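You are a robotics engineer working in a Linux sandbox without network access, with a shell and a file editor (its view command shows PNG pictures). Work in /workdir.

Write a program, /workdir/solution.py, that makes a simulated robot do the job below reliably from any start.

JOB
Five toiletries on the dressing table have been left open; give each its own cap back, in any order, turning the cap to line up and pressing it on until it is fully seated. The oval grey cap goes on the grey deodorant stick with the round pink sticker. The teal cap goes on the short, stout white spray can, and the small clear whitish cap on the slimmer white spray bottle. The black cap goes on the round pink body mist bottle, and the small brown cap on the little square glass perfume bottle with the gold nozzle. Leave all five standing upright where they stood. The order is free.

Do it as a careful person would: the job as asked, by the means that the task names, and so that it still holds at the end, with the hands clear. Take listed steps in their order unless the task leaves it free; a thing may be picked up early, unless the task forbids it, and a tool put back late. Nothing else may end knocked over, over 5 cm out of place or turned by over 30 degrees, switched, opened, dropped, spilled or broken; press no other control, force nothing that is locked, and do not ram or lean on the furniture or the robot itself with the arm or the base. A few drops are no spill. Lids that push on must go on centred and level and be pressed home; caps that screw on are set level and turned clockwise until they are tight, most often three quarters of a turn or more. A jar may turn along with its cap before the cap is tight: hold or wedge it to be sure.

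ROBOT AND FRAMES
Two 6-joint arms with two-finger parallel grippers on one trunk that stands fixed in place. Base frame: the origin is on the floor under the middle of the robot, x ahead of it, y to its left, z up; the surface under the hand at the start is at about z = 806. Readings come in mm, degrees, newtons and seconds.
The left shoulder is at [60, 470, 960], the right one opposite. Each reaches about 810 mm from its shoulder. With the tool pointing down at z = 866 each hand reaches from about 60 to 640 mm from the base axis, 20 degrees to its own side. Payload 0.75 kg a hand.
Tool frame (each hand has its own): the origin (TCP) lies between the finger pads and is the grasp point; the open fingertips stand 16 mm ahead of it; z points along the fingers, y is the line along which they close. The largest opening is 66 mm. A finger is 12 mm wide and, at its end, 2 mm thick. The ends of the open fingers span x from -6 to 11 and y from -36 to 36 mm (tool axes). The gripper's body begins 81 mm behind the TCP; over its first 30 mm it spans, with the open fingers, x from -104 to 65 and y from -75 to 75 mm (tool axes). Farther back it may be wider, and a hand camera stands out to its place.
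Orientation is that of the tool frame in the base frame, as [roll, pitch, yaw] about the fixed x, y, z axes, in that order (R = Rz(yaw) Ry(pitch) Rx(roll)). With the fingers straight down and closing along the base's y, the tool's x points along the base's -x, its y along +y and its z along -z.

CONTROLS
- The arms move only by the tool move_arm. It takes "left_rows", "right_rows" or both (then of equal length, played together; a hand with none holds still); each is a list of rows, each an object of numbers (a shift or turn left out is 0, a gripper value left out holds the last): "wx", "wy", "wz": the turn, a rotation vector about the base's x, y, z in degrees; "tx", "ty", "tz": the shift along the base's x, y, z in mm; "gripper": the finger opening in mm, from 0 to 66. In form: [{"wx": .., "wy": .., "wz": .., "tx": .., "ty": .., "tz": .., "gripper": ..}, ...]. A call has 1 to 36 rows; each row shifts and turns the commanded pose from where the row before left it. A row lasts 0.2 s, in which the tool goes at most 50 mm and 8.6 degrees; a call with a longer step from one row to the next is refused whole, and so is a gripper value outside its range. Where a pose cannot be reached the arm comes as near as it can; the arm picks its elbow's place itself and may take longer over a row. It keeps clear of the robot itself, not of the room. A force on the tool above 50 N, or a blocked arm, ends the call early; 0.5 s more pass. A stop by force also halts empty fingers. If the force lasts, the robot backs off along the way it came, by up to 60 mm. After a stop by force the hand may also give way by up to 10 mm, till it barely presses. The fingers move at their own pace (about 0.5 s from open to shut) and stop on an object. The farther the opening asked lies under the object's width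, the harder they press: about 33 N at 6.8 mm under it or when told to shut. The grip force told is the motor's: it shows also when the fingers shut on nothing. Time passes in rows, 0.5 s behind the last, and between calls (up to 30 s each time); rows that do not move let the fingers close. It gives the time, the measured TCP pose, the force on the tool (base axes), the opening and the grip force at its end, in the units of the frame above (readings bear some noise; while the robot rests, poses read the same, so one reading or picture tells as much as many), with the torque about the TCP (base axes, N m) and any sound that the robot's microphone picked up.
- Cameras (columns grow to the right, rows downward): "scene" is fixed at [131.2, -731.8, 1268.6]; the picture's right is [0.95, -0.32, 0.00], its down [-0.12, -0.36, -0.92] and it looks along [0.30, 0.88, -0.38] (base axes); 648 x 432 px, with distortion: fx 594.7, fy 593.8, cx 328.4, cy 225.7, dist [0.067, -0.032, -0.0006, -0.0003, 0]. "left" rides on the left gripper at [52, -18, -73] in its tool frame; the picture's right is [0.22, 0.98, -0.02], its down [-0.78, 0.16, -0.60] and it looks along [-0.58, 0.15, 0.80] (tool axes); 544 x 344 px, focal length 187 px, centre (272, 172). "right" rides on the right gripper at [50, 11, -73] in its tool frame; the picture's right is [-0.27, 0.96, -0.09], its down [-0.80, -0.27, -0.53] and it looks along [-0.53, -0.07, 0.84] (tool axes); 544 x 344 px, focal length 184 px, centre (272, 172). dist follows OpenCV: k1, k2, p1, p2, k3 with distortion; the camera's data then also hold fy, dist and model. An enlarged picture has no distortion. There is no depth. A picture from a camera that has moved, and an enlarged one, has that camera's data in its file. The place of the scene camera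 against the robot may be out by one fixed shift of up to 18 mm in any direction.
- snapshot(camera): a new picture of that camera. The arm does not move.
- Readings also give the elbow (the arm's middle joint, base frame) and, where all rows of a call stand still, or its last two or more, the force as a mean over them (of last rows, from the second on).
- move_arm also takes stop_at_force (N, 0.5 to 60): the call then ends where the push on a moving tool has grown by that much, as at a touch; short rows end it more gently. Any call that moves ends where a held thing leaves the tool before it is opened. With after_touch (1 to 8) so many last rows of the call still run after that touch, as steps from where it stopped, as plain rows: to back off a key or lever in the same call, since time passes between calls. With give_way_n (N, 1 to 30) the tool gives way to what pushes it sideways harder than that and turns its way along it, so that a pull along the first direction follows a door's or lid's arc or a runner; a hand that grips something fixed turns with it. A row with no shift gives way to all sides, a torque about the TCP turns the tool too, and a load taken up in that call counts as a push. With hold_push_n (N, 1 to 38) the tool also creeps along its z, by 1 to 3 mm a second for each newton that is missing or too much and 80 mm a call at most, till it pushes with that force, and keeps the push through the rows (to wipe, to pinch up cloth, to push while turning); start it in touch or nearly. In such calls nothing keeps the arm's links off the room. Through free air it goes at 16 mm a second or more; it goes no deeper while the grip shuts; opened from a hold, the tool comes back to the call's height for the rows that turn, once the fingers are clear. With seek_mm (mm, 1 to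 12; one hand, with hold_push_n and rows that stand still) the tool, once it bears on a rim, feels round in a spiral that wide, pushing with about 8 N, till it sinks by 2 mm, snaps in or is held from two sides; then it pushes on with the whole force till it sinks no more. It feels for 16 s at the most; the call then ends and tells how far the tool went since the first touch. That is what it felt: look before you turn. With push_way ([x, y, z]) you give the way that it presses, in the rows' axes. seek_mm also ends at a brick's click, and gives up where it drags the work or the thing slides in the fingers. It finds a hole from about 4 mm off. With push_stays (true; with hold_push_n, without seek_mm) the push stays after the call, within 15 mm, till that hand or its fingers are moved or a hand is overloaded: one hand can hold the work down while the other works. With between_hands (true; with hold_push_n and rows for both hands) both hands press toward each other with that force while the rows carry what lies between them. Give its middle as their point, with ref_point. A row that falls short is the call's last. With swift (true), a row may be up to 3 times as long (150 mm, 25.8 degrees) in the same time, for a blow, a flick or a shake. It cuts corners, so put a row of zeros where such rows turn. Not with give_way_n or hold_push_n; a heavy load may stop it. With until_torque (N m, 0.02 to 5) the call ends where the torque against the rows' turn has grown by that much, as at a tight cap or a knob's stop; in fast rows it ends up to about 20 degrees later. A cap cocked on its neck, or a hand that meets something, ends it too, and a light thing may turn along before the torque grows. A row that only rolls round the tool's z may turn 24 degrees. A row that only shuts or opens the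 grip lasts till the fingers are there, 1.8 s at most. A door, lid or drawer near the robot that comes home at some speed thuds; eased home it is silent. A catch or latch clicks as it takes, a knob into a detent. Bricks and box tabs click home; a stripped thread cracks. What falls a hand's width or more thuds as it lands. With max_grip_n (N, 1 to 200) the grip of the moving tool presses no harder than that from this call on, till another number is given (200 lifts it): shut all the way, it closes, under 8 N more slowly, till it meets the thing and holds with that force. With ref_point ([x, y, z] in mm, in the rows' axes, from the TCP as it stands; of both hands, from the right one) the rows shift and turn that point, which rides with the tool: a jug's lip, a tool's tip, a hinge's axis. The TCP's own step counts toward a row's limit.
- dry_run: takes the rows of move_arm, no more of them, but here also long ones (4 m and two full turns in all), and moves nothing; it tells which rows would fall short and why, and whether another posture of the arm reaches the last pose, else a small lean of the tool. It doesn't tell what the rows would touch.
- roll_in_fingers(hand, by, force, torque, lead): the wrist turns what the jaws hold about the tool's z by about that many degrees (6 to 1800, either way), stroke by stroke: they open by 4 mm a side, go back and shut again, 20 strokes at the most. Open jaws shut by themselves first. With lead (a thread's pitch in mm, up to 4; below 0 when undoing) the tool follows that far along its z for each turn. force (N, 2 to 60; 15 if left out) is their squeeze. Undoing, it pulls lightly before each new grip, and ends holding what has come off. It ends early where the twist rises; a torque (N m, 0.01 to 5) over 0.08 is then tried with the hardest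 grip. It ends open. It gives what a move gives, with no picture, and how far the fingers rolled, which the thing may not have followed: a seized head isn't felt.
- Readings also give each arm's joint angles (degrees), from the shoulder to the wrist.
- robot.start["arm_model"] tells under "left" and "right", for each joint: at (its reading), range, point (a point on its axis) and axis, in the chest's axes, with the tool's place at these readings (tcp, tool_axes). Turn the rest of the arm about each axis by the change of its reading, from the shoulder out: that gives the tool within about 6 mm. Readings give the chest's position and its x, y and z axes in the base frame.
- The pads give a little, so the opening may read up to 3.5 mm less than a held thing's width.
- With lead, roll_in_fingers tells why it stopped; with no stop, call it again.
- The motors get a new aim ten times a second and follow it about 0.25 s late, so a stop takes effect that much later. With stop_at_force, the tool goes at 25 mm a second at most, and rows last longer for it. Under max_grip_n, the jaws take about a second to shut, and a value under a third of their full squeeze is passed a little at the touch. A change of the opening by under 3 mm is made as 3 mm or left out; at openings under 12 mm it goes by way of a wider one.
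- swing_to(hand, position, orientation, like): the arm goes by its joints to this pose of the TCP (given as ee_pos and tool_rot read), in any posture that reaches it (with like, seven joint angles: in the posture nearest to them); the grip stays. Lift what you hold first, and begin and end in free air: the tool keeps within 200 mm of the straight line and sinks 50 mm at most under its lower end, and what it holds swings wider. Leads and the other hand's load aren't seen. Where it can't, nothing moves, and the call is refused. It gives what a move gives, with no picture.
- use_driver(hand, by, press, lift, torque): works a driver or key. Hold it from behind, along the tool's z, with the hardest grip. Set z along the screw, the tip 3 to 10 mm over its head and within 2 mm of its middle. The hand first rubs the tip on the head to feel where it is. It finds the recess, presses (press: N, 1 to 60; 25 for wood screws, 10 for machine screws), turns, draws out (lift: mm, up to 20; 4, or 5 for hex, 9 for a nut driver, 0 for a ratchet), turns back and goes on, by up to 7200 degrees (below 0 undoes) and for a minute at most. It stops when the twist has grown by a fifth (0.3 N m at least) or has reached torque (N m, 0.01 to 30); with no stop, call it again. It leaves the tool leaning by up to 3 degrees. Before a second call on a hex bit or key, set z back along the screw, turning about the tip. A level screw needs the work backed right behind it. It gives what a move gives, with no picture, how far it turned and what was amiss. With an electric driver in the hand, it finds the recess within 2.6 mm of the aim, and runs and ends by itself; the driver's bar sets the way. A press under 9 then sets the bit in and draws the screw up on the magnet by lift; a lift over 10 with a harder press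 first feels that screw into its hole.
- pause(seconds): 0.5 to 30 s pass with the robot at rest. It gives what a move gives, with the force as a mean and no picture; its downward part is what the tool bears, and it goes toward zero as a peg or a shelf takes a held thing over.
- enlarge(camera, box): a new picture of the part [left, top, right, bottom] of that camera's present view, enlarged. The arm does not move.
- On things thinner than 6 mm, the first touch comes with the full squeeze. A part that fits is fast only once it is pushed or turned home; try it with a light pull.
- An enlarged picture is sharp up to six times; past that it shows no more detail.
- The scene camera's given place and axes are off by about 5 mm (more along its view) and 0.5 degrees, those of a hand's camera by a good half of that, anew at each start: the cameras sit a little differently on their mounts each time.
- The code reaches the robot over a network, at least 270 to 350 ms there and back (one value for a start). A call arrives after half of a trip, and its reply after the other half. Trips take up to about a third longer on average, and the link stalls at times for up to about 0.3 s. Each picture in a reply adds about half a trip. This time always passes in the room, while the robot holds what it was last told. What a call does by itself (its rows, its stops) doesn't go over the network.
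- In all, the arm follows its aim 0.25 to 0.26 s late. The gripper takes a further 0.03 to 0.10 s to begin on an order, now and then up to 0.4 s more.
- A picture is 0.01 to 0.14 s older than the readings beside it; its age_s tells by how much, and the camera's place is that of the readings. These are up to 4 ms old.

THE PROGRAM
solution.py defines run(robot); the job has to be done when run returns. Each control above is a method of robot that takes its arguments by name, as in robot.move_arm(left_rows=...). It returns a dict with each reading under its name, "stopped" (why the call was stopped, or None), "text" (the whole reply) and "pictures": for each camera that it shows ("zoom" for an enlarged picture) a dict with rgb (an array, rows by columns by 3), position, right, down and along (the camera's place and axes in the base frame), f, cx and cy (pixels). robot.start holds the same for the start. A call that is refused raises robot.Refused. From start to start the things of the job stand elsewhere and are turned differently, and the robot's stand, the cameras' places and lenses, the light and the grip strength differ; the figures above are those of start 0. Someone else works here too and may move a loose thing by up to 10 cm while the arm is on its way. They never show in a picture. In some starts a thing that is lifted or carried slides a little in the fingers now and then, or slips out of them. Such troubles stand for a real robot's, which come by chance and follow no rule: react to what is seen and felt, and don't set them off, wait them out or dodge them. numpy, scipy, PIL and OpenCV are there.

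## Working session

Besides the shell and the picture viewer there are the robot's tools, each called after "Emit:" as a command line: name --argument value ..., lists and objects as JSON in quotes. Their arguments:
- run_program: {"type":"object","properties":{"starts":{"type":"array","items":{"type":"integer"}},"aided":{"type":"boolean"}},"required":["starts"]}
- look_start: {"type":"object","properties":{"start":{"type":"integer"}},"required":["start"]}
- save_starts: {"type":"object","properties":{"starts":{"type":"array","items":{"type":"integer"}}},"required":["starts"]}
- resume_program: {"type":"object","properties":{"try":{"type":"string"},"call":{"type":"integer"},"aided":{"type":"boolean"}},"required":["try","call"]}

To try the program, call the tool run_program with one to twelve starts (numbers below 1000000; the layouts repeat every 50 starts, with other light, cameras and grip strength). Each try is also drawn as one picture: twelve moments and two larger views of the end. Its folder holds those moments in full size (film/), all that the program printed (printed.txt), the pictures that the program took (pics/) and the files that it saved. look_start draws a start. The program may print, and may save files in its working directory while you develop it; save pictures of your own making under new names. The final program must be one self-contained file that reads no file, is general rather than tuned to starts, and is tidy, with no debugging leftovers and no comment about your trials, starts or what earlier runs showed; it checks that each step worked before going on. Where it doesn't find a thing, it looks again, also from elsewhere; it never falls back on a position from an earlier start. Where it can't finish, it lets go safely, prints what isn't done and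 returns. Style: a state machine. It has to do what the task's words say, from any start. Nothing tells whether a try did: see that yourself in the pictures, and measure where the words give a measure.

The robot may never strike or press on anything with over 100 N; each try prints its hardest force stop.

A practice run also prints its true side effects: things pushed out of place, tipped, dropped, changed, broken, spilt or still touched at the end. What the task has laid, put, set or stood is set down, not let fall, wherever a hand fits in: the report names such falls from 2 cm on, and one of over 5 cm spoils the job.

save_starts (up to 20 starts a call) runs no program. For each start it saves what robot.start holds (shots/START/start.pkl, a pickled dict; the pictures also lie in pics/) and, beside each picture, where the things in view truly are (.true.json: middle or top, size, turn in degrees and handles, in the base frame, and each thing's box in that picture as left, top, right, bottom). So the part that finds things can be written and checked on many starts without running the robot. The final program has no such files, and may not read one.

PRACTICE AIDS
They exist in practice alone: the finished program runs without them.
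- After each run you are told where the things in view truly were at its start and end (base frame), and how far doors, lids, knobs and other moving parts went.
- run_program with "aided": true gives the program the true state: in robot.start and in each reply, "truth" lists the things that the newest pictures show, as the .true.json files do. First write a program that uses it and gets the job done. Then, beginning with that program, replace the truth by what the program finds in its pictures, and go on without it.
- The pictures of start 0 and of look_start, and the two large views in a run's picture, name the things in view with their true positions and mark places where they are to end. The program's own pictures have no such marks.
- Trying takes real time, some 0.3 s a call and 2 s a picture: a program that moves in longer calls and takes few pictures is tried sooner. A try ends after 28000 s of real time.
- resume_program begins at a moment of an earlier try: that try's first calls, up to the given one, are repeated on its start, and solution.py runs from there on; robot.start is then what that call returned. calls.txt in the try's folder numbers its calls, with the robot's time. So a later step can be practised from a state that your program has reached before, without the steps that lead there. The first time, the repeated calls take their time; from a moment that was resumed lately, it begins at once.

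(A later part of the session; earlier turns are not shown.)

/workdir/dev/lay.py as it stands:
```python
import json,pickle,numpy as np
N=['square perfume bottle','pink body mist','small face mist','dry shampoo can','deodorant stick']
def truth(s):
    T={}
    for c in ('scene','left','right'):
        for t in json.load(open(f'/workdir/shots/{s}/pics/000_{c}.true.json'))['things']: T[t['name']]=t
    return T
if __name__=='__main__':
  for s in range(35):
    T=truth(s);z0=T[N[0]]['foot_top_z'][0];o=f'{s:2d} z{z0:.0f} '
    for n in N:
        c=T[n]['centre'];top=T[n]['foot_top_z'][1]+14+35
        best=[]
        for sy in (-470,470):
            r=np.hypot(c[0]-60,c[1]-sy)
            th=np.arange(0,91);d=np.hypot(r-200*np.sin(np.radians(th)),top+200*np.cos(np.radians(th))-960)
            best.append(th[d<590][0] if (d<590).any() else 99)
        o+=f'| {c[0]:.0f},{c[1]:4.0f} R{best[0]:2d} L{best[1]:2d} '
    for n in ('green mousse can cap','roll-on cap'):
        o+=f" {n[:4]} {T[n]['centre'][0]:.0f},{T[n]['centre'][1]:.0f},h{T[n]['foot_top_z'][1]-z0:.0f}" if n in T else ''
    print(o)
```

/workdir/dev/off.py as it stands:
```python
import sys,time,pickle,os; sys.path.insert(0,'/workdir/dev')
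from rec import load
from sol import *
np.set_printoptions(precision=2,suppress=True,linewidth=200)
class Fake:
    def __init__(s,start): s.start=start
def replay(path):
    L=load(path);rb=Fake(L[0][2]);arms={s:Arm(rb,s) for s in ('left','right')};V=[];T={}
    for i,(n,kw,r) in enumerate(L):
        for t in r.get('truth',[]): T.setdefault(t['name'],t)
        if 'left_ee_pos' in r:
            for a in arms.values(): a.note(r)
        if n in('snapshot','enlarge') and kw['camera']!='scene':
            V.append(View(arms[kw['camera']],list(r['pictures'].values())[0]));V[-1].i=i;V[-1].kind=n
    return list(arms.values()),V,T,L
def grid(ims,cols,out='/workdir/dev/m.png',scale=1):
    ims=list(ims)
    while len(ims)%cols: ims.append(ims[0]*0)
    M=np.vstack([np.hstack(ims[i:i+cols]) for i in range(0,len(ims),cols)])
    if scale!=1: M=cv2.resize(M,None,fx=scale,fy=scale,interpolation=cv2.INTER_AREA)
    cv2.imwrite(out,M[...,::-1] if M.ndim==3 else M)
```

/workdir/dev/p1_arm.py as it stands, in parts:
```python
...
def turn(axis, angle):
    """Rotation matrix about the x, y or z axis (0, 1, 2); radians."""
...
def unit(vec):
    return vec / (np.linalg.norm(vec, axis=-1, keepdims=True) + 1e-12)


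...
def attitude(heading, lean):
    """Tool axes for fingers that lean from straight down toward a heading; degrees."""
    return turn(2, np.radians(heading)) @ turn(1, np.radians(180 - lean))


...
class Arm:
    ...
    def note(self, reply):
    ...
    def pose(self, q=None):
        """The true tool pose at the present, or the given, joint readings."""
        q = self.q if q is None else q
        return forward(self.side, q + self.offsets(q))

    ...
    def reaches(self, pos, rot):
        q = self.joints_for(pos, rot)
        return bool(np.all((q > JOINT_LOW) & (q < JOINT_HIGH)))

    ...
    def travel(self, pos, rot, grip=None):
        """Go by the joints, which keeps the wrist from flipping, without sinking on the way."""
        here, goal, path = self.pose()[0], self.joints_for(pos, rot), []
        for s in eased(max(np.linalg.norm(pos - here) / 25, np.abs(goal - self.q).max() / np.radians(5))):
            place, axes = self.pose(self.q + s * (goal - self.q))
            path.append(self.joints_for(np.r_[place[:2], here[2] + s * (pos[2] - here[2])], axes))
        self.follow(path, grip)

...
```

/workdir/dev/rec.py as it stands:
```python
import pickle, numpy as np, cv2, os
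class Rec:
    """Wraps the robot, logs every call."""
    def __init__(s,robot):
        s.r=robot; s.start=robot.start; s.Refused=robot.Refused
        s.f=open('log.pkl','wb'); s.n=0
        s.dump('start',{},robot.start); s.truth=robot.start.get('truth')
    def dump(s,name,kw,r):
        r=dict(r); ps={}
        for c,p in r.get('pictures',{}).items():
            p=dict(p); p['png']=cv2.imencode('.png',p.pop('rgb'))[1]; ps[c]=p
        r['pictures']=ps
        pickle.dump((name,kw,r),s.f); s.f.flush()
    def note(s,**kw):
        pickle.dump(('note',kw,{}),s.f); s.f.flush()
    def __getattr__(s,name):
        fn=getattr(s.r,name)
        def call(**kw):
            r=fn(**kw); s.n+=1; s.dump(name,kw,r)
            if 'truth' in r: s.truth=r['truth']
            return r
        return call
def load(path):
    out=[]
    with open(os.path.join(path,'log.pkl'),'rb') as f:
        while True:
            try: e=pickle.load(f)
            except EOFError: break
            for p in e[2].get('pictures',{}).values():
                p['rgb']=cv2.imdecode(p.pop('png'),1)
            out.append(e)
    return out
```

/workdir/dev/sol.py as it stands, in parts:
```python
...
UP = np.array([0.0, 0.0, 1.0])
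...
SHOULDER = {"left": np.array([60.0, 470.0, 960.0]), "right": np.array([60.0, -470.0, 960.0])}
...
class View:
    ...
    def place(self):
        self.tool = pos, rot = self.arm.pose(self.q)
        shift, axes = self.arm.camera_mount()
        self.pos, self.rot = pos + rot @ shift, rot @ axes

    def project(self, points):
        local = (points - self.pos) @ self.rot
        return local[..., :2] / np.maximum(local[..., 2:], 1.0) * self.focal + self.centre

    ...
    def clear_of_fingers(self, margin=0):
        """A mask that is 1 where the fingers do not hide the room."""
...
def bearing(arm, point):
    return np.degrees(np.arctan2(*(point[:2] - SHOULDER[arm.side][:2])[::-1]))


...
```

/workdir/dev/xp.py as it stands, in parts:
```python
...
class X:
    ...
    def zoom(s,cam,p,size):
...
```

View /workdir/dev/m.png

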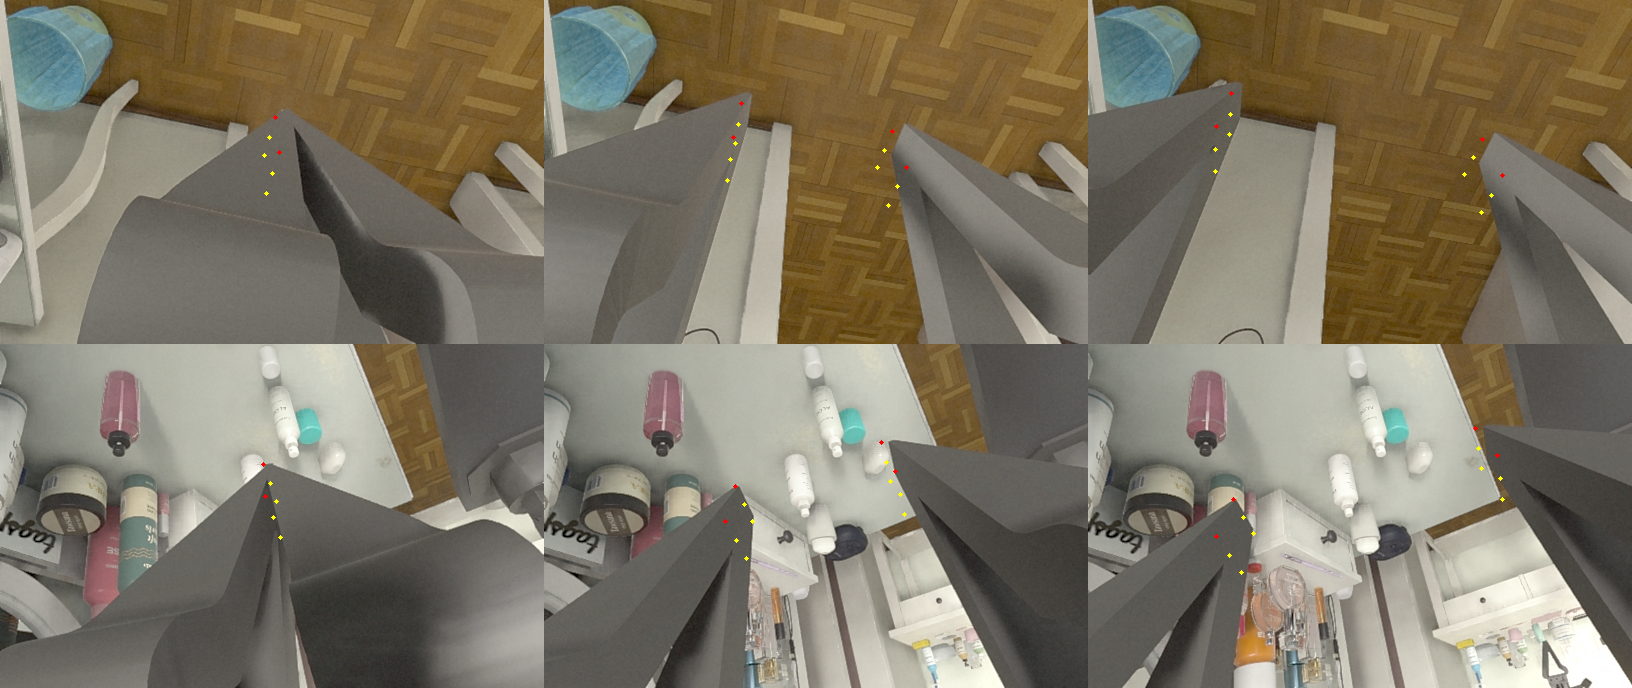

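```bash
cd /workdir && cat >> dev/off.py <<'E'
def survey(s,run='009'):
    arms,V,T,L=replay(f'/workdir/runs/{run}_start{s}')
    E,P=pickle.load(open(f'/workdir/runs/009_start{s}/cal.pkl','rb'))
    for a,e in zip(arms,E): a.errors=e
    for v in V: v.place()
    return arms,V,T,P
NAMES=['square perfume bottle','pink body mist','small face mist','dry shampoo can','deodorant stick']
E
cat > dev/t7.py <<'E'
from off import *
ims=[]
for s in (2,4,9,11,20,25):
    arms,V,T,P=survey(s);V=V[:18];z0=T[NAMES[1]]['foot_top_z'][0];t0=time.time()
    G=[]
    for v in V:
        g=np.log(cv2.cvtColor(v.rgb,cv2.COLOR_RGB2GRAY).astype(np.float32)+10)
        G.append(np.clip((cv2.GaussianBlur(g,None,1.0)-cv2.GaussianBlur(g,None,2.5))/0.01,-1,1)*v.clear_of_fingers(6))
    top=V[0].tool[0][2];Z=np.arange(top-450,top-150,2.);S=[]
    for z in Z:
        W=[]
        for v,g in zip(V,G):
            K=np.array([[v.focal,0,v.centre[0]],[0,v.focal,v.centre[1]],[0,0,1]])
            H=K@v.rot.T@np.c_[[2,0,0],[0,2,0],np.array([240,-330,z])-v.pos]
            W.append(cv2.warpPerspective(g,H,(130,380),flags=cv2.INTER_LINEAR|cv2.WARP_INVERSE_MAP))
        W=np.array(W);S.append((W.sum(0)**2-(W**2).sum(0)).sum()/((np.abs(W).sum(0)**2-(W**2).sum(0)).sum()))
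    S=np.array(S);k=S.argmax();zz=Z[k]+2*.5*(S[k-1]-S[k+1])/(S[k-1]-2*S[k]+S[k+1])
    print(s,z0,round(zz-z0,1),round(time.time()-t0,1),S[k-10:k+24:2].round(2),np.median(S).round(2))
E
python3 dev/t7.py; python3 - <<'E'
import sys; sys.path.insert(0,'/workdir/dev')
from lay import *
np.set_printoptions(precision=2,suppress=True,linewidth=200)
for s in range(0,35,2):
    T=truth(s);o=''
    for n in N:
        o+='|'
        for m in (n,n+' cap'):
            o+=' '+(','.join(f'{v:.0f}' for v in (T[m]['size'] if n in(N[0],N[4]) and m!=N[0]+' cap' else T[m]['size'][1:])) if m in T else '-')
        b=n+' spray button'
        if b in T: o+=f" b{T[b]['centre'][2]-T[n]['foot_top_z'][1]:.0f}"
    print(s,T[N[0]]['foot_top_z'][0],o)
E
```

```text
2 791.0 1.3 1.7 [0.19 0.23 0.29 0.35 0.41 0.45 0.43 0.38 0.33 0.27 0.23 0.2  0.17 0.15 0.13 0.1  0.08] 0.05
4 726.0 4.2 1.4 [0.21 0.25 0.29 0.34 0.4  0.44 0.42 0.38 0.33 0.29 0.25 0.21 0.18 0.15 0.12 0.11 0.1 ] 0.06
9 721.0 3.4 1.4 [0.18 0.21 0.26 0.33 0.44 0.49 0.4  0.31 0.25 0.22 0.21 0.19 0.17 0.14 0.11 0.09 0.08] 0.04
11 872.0 3.5 1.4 [0.08 0.11 0.15 0.21 0.28 0.31 0.27 0.23 0.2  0.18 0.16 0.16 0.15 0.14 0.14 0.12 0.1 ] 0.03
20 795.0 -2.0 1.3 [0.08 0.1  0.12 0.16 0.21 0.24 0.21 0.18 0.16 0.14 0.13 0.12 0.12 0.11 0.11 0.1  0.09] 0.02
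25 817.0 -0.2 1.4 [0.09 0.1  0.13 0.17 0.22 0.24 0.21 0.18 0.16 0.15 0.14 0.14 0.13 0.12 0.11 0.09 0.07] 0.03
0 806.0 | 34,23,78 22,31 b10| 38,98 35,34 b9| 28,94 23,31 b9| 36,90 36,37 b9| 52,30,99 -
2 791.0 | 32,22,73 21,30 b9| 39,97 36,34 b9| 29,93 24,31| 34,88 34,36 b9| 50,29,102 50,29,36
4 726.0 | 30,20,68 19,27 b8| 34,92 32,32 b8| 25,88 - b9| 32,83 -| 45,26,93 -
6 768.0 | 33,22,74 21,30 b9| 38,95 35,33 b8| 28,91 23,30 b8| 34,88 34,37 b9| 47,27,96 -
8 798.0 | 33,22,73 22,30 b9| 40,98 36,34 b9| 29,94 24,31 b9| 36,88 36,36 b9| 51,30,94 51,30,33
10 773.0 | 32,21,71 21,29| 37,93 34,32 b9| 27,90 - b8| 33,86 33,35 b9| 48,28,96 48,28,34
12 742.0 | 30,20,67 19,27 b9| 34,92 32,32 b8| 25,88 -| 31,79 -| 43,25,90 -
14 703.0 | 30,20,65 20,27 b7| 34,87 - b8| 25,83 - b8| 31,81 -| 43,25,88 -
16 810.0 | 34,23,76 - b9| 37,103 35,36| 28,99 - b9| 36,87 37,36 b9| 49,28,101 49,28,35
18 811.0 | 34,23,75 23,30 b9| 39,97 35,34 b9| 28,93 23,31 b9| 35,88 36,36 b9| 52,30,97 52,30,34
20 795.0 | 35,23,76 23,31 b10| 38,97 35,34 b9| 28,93 23,31 b9| 34,87 - b9| 52,30,100 52,30,35
22 825.0 | 33,22,77 22,31 b9| 39,100 36,35 b10| 29,96 24,32 b10| 33,90 34,37 b10| 51,29,104 51,30,36
24 876.0 | 33,22,82 -| 40,112 - b10| 30,107 -| 36,97 36,40 b10| 52,30,104 52,30,37
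26 729.0 | 30,20,71 20,29 b9| 37,91 34,31 b8| 27,87 - b8| 32,81 32,33 b9| 46,27,90 46,27,31
28 791.0 | 32,21,74 21,30 b9| 38,100 - b9| 28,96 - b9| 35,87 36,36 b9| 50,29,98 50,29,34
30 723.0 | 32,21,66 -| 36,88 -| 26,84 - b8| 33,82 - b9| 46,27,91 46,27,32
32 794.0 | 32,22,77 21,31 b9| 38,103 35,36 b9| 28,99 23,33 b9| 35,87 36,36 b8| 49,28,100 49,29,35
34 799.0 | 35,23,78 23,32 b10| 39,99 36,34 b10| 28,95 23,31 b10| 36,88 36,36 b10| 52,30,97 52,30,34
```

```bash
cd /workdir && cat > solution.py <<'E'
import sys; sys.path.insert(0,'/workdir/dev')
from xp import *
NAMES=['square perfume bottle','pink body mist','small face mist','dry shampoo can','deodorant stick']
def run(robot):
    x=X(robot);z0=x.z0;H=z0+175
    def park(a):
        p=np.array([280,420,z0+240.]) if a.side=='left' else np.array([270,-320,z0+240.])
        if np.linalg.norm(a.pose()[0]-p)>30: a.travel(p,attitude(bearing(a,p),0))
    for a in x.arms.values(): park(a)
    for a in x.arms.values():
        for name in NAMES+[n+' cap' for n in NAMES]:
            t=x.T[name];c=np.array(t['centre'])+[0,0,0 if 'cap' in name else 10]
            if (c[1]>0)!=(a.side=='left'): continue
            for sway,back,lean in ((-40,110,20),(0,190,40),(40,110,20)):
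                if 'cap' in name: back*=.6;lean*=.5
                h=bearing(a,c)*.5+sway;R=attitude(h,lean);p=np.r_[c[:2]-back*turn(2,np.radians(h))[:2,0],H]
                p[0]=max(p[0],260);p[1]=max(p[1],-330)
                for k in range(60):
                    if not a.reaches(p,R): p[:2]+=5*unit(SHOULDER[a.side][:2]-p[:2])
                if not a.reaches(p,R): continue
                a.travel(p,R);x.r.note(thing=name);x.zoom(a.side,c,70 if 'cap' in name else 125)
        park(a)
E
```

```text
(no output)
```

Emit:
run_program --starts '[2,20,25]' --aided true

```text
start 2: the program ran to its end; ended at 164 s after 64 calls; force stops 0; side effects: none; picture: runs/015_start2/film.png
truly, at the start (base frame, mm): deodorant stick middle [470.0, 234.0, 842.0], turned -84.0 degrees; dry shampoo can middle [556.0, 12.0, 835.0], turned 13.0 degrees; small face mist middle [514.0, -170.0, 838.0], turned -74.0 degrees; pink body mist middle [398.0, -70.0, 840.0], turned -100.0 degrees; square perfume bottle middle [439.0, -228.0, 828.0], turned 73.0 degrees; dry shampoo can cap middle [352.0, 88.0, 809.0], turned -51.0 degrees; pink body mist spray button middle [398.0, -70.0, 897.0], slid to -0.0 (shut 0.0, open 4.0); deodorant stick cap middle [366.0, 170.0, 809.0], turned -80.0 degrees; small face mist cap middle [342.0, -32.0, 806.0], turned -77.0 degrees; dry shampoo can spray button middle [556.0, 12.0, 888.0], slid to -0.0 (shut 0.0, open 4.0); pink body mist cap middle [341.0, -137.0, 808.0], turned -52.0 degrees; green mousse can cap middle [634.0, 36.0, 1005.0], turned -117.0 degrees; square perfume bottle spray button middle [439.0, -228.0, 873.0], slid to -0.0 (shut 0.0, open 4.0); lilac liner brush middle [610.0, 199.0, 897.0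], turned -179.0 degrees; square perfume bottle cap middle [322.0, -224.0, 806.0], turned -86.0 degrees; round perfume bottle cap middle [650.0, 171.0, 1009.0], turned -99.0 degrees
truly, at the end (base frame, mm): deodorant stick middle [470.0, 234.0, 842.0], turned -84.0 degrees; dry shampoo can middle [556.0, 12.0, 835.0], turned 13.0 degrees; small face mist middle [514.0, -170.0, 838.0], turned -74.0 degrees; pink body mist middle [398.0, -70.0, 840.0], turned -100.0 degrees; square perfume bottle middle [439.0, -228.0, 828.0], turned 73.0 degrees; square perfume bottle spray button middle [439.0, -228.0, 873.0], slid to -0.0 (shut 0.0, open 4.0); square perfume bottle cap middle [322.0, -224.0, 806.0], turned -86.0 degrees; pink body mist cap middle [341.0, -137.0, 808.0], turned -52.0 degrees; pink body mist spray button middle [398.0, -70.0, 897.0], slid to -0.0 (shut 0.0, open 4.0); mascara cap middle [514.0, -473.0, 873.0], turned -145.0 degrees; small face mist spray button middle [514.0, -170.0, 893.0], slid to -0.0 (shut 0.0, open 4.0); no smoking sign middle [360.0, -510.0, 792.0], turned -100.0 degrees; charging cable plug middle [277.0, -539.0, 795.0], turned 99.0 degrees; setting spray cap middle [595.0, -377.0, 1022.0], turned -137.0 degrees; white charging cable middle [312.0, -554.0, 795.0]; setting spray middle [595.0, -377.0, 953.0], turned -137.0 degrees
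truly, parts that move: pink body mist spray button slides from 0 (shut) to 4 (open) mm: -0 at the start, -0 to -0 on the way, -0 at the end; dry shampoo can spray button slides from 0 (shut) to 4 (open) mm: -0 at the start, -0 to -0 on the way, -0 at the end; square perfume bottle spray button slides from 0 (shut) to 4 (open) mm: -0 at the start, -0 to -0 on the way, -0 at the end; small face mist spray button slides from 0 (shut) to 4 (open) mm: -0 at the start, -0 to -0 on the way, -0 at the end; deodorant spray button slides from 0 (shut) to 3 (open) mm: -0 at the start, -0 to -0 on the way, -0 at the end; drop-shaped perfume bottle spray button slides from 0 (shut) to 4 (open) mm: -0 at the start, -0 to -0 on the way, -0 at the end; speaker play button slides from 0 (shut) to 2 (open) mm: -0 at the start, -0 to -0 on the way, -0 at the end; curler handle turns from 0 (shut) to 15 (open) degrees: -0 at the start, -0 to -0 on the way, -0 at the end

start 20: the program ran to its end; ended at 161 s after 64 calls; force stops 0; side effects: none; picture: runs/015_start20/film.png
truly, at the start (base frame, mm): deodorant stick middle [426.0, 312.0, 846.0], turned 18.0 degrees; dry shampoo can middle [382.0, 228.0, 839.0], turned 67.0 degrees; small face mist middle [311.0, 127.0, 842.0], turned -91.0 degrees; pink body mist middle [431.0, 94.0, 844.0], turned -147.0 degrees; square perfume bottle middle [341.0, -273.0, 833.0], turned -69.0 degrees; dry shampoo can spray button middle [382.0, 228.0, 891.0], slid to -0.0 (shut 0.0, open 4.0); small face mist spray button middle [311.0, 127.0, 897.0], slid to -0.0 (shut 0.0, open 4.0); pink body mist cap middle [310.0, -30.0, 812.0], turned -83.0 degrees; pink body mist spray button middle [431.0, 94.0, 901.0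], slid to -0.0 (shut 0.0, open 4.0); square perfume bottle cap middle [319.0, -155.0, 811.0], turned -72.0 degrees; square perfume bottle spray button middle [341.0, -273.0, 881.0], slid to -0.0 (shut 0.0, open 4.0); green mousse can cap middle [584.0, 163.0, 1007.0], turned -55.0 degrees; round perfume bottle cap middle [586.0, 307.0, 1019.0], turned -91.0 degrees; small face mist cap middle [320.0, 64.0, 811.0], turned -119.0 degrees; roll-on cap middle [568.0, -78.0, 880.0], turned -116.0 degrees; deodorant stick cap middle [306.0, 283.0, 813.0], turned -90.0 degrees
truly, at the end (base frame, mm): deodorant stick middle [426.0, 312.0, 846.0], turned 18.0 degrees; dry shampoo can middle [382.0, 228.0, 839.0], turned 67.0 degrees; small face mist middle [311.0, 127.0, 842.0], turned -91.0 degrees; pink body mist middle [431.0, 94.0, 844.0], turned -147.0 degrees; square perfume bottle middle [341.0, -273.0, 833.0], turned -69.0 degrees; square perfume bottle spray button middle [341.0, -273.0, 881.0], slid to -0.0 (shut 0.0, open 4.0); deodorant stick cap middle [306.0, 283.0, 813.0], turned -90.0 degrees; dry shampoo can spray button middle [382.0, 228.0, 891.0], slid to -0.0 (shut 0.0, open 4.0); speaker play button middle [437.0, 498.0, 839.0], slid to -0.0 (shut 0.0, open 2.0); speaker power button middle [434.0, 528.0, 839.0], slid to -0.0 (shut 0.0, open 2.0); square perfume bottle cap middle [319.0, -155.0, 811.0], turned -72.0 degrees; charging cable plug middle [309.0, -460.0, 800.0], turned 107.0 degrees; no smoking sign middle [389.0, -418.0, 796.0], turned -92.0 degrees; white charging cable middle [353.0, -471.0, 800.0]; mascara cap middle [538.0, -360.0, 875.0], turned -137.0 degrees; portable radio speaker middle [461.0, 516.0, 816.0], turned -83.0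 degrees
truly, parts that move: dry shampoo can spray button slides from 0 (shut) to 4 (open) mm: -0 at the start, -0 to -0 on the way, -0 at the end; small face mist spray button slides from 0 (shut) to 4 (open) mm: -0 at the start, -0 to -0 on the way, -0 at the end; pink body mist spray button slides from 0 (shut) to 4 (open) mm: -0 at the start, -0 to -0 on the way, -0 at the end; square perfume bottle spray button slides from 0 (shut) to 4 (open) mm: -0 at the start, -0 to -0 on the way, -0 at the end; speaker play button slides from 0 (shut) to 2 (open) mm: -0 at the start, -0 to -0 on the way, -0 at the end; speaker power button slides from 0 (shut) to 2 (open) mm: -0 at the start, -0 to -0 on the way, -0 at the end; drop-shaped perfume bottle spray button slides from 0 (shut) to 4 (open) mm: -0 at the start, -0 to -0 on the way, -0 at the end

start 25: the program ran to its end; ended at 161 s after 64 calls; force stops 0; side effects: none; picture: runs/015_start25/film.png
truly, at the start (base frame, mm): deodorant stick middle [589.0, 291.0, 867.0], turned -159.0 degrees; dry shampoo can middle [618.0, 192.0, 862.0], turned 33.0 degrees; small face mist middle [594.0, -23.0, 867.0], turned -99.0 degrees; pink body mist middle [467.0, -104.0, 869.0], turned 87.0 degrees; square perfume bottle middle [430.0, -241.0, 855.0], turned 126.0 degrees; pink body mist spray button middle [467.0, -104.0, 930.0], slid to -0.0 (shut 0.0, open 4.0); pink body mist cap middle [377.0, -109.0, 835.0], turned -123.0 degrees; square perfume bottle spray button middle [430.0, -241.0, 901.0], slid to -0.0 (shut 0.0, open 4.0); small face mist cap middle [380.0, -19.0, 833.0], turned -72.0 degrees; square perfume bottle cap middle [355.0, -227.0, 832.0], turned -96.0 degrees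; dry shampoo can cap middle [391.0, 96.0, 836.0], turned -78.0 degrees; small face mist spray button middle [594.0, -23.0, 926.0], slid to -0.0 (shut 0.0, open 4.0); roll-on cap middle [617.0, -205.0, 902.0], turned -119.0 degrees; roll-on deodorant middle [617.0, -205.0, 865.0], turned -119.0 degrees; wide table drawer middle [484.0, -73.0, 724.0], slid to -0.0 (shut 0.0, open 301.0); deodorant stick cap middle [407.0, 192.0, 835.0], turned -71.0 degrees
truly, at the end (base frame, mm): deodorant stick middle [589.0, 291.0, 867.0], turned -159.0 degrees; dry shampoo can middle [618.0, 192.0, 862.0], turned 33.0 degrees; small face mist middle [594.0, -23.0, 867.0], turned -99.0 degrees; pink body mist middle [467.0, -104.0, 869.0], turned 87.0 degrees; square perfume bottle middle [430.0, -241.0, 855.0], turned 126.0 degrees; square perfume bottle spray button middle [430.0, -241.0, 901.0], slid to -0.0 (shut 0.0, open 4.0); square perfume bottle cap middle [355.0, -227.0, 832.0], turned -96.0 degrees; pink body mist spray button middle [467.0, -104.0, 930.0], slid to -0.0 (shut 0.0, open 4.0); pink body mist cap middle [377.0, -109.0, 835.0], turned -123.0 degrees; charging cable plug middle [304.0, -542.0, 822.0], turned 102.0 degrees; no smoking sign middle [389.0, -513.0, 818.0], turned -101.0 degrees; mascara cap middle [548.0, -480.0, 900.0], turned -146.0 degrees; deodorant stick cap middle [407.0, 192.0, 835.0], turned -71.0 degrees; white charging cable middle [342.0, -571.0, 821.0]; no entry sign middle [408.0, -552.0, 819.0], turned -103.0 degrees; setting spray cap middle [634.0, -384.0, 1049.0], turned -139.0 degrees
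truly, parts that move: pink body mist spray button slides from 0 (shut) to 4 (open) mm: -0 at the start, -0 to -0 on the way, -0 at the end; square perfume bottle spray button slides from 0 (shut) to 4 (open) mm: -0 at the start, -0 to -0 on the way, -0 at the end; small face mist spray button slides from 0 (shut) to 4 (open) mm: -0 at the start, -0 to -0 on the way, -0 at the end; wide table drawer slides from 0 (shut) to 301 (open) mm: -0 at the start, -0 to -0 on the way, -0 at the end; dry shampoo can spray button slides from 0 (shut) to 4 (open) mm: -0 at the start, -0 to -0 on the way, -0 at the end; speaker play button slides from 0 (shut) to 2 (open) mm: -0 at the start, -0 to -0 on the way, -0 at the end; speaker power button slides from 0 (shut) to 2 (open) mm: -0 at the start, -0 to -0 on the way, -0 at the end; drop-shaped perfume bottle spray button slides from 0 (shut) to 4 (open) mm: -0 at the start, -0 to -0 on the way, -0 at the end
```

```bash
cd /workdir && cat > dev/t8.py <<'E'
from off import *
ims=[]
for s in (2,20):
    arms,V,T,P=survey(s,'015');L=load(f'runs/015_start{s}')
    for n in NAMES:
        vs=[v for v in V if L[v.i-1][1].get('thing')==n];t=T[n];v=vs[1]
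        c=np.r_[t['centre'][:2],t['foot_top_z'][0]];d=unit(np.r_[(c-v.pos)[:2],0]);e=np.cross(d,UP)
        print(n,t['size'],'elev',np.degrees(np.arctan2(v.pos[2]-c[2]-t['size'][2],np.linalg.norm((c-v.pos)[:2]))).round(),'yaw',t['yaw']-np.degrees(np.arctan2(e[1],e[0])).round())
        u,z=np.meshgrid(np.arange(-35,35,.2),np.arange(125,-20,-.2))
        im=cv2.remap(v.rgb,v.project(c+u[...,None]*e+z[...,None]*UP).astype(np.float32),None,cv2.INTER_CUBIC)
        for h in range(0,125,10):
            for g in (-30,-20,20,30): cv2.circle(im,(5*(g+35),5*(125-h)),1+(h%50==0),(255,0,0),-1)
        ims.append(im)
grid(ims,5)
E
python3 dev/t8.py
```

```text
square perfume bottle [32.0, 22.0, 73.0] elev 26.0 yaw 150.0
pink body mist [39.0, 39.0, 97.0] elev 24.0 yaw -35.0
small face mist [29.0, 29.0, 93.0] elev 22.0 yaw 3.0
dry shampoo can [34.0, 34.0, 88.0] elev 21.0 yaw 123.0
deodorant stick [50.0, 29.0, 102.0] elev 19.0 yaw 20.0
square perfume bottle [35.0, 23.0, 76.0] elev 35.0 yaw -2.0
pink body mist [38.0, 38.0, 97.0] elev 22.0 yaw -36.0
small face mist [28.0, 28.0, 93.0] elev 32.0 yaw 40.0
dry shampoo can [34.0, 34.0, 87.0] elev 27.0 yaw 178.0
deodorant stick [52.0, 30.0, 100.0] elev 22.0 yaw 119.0
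```

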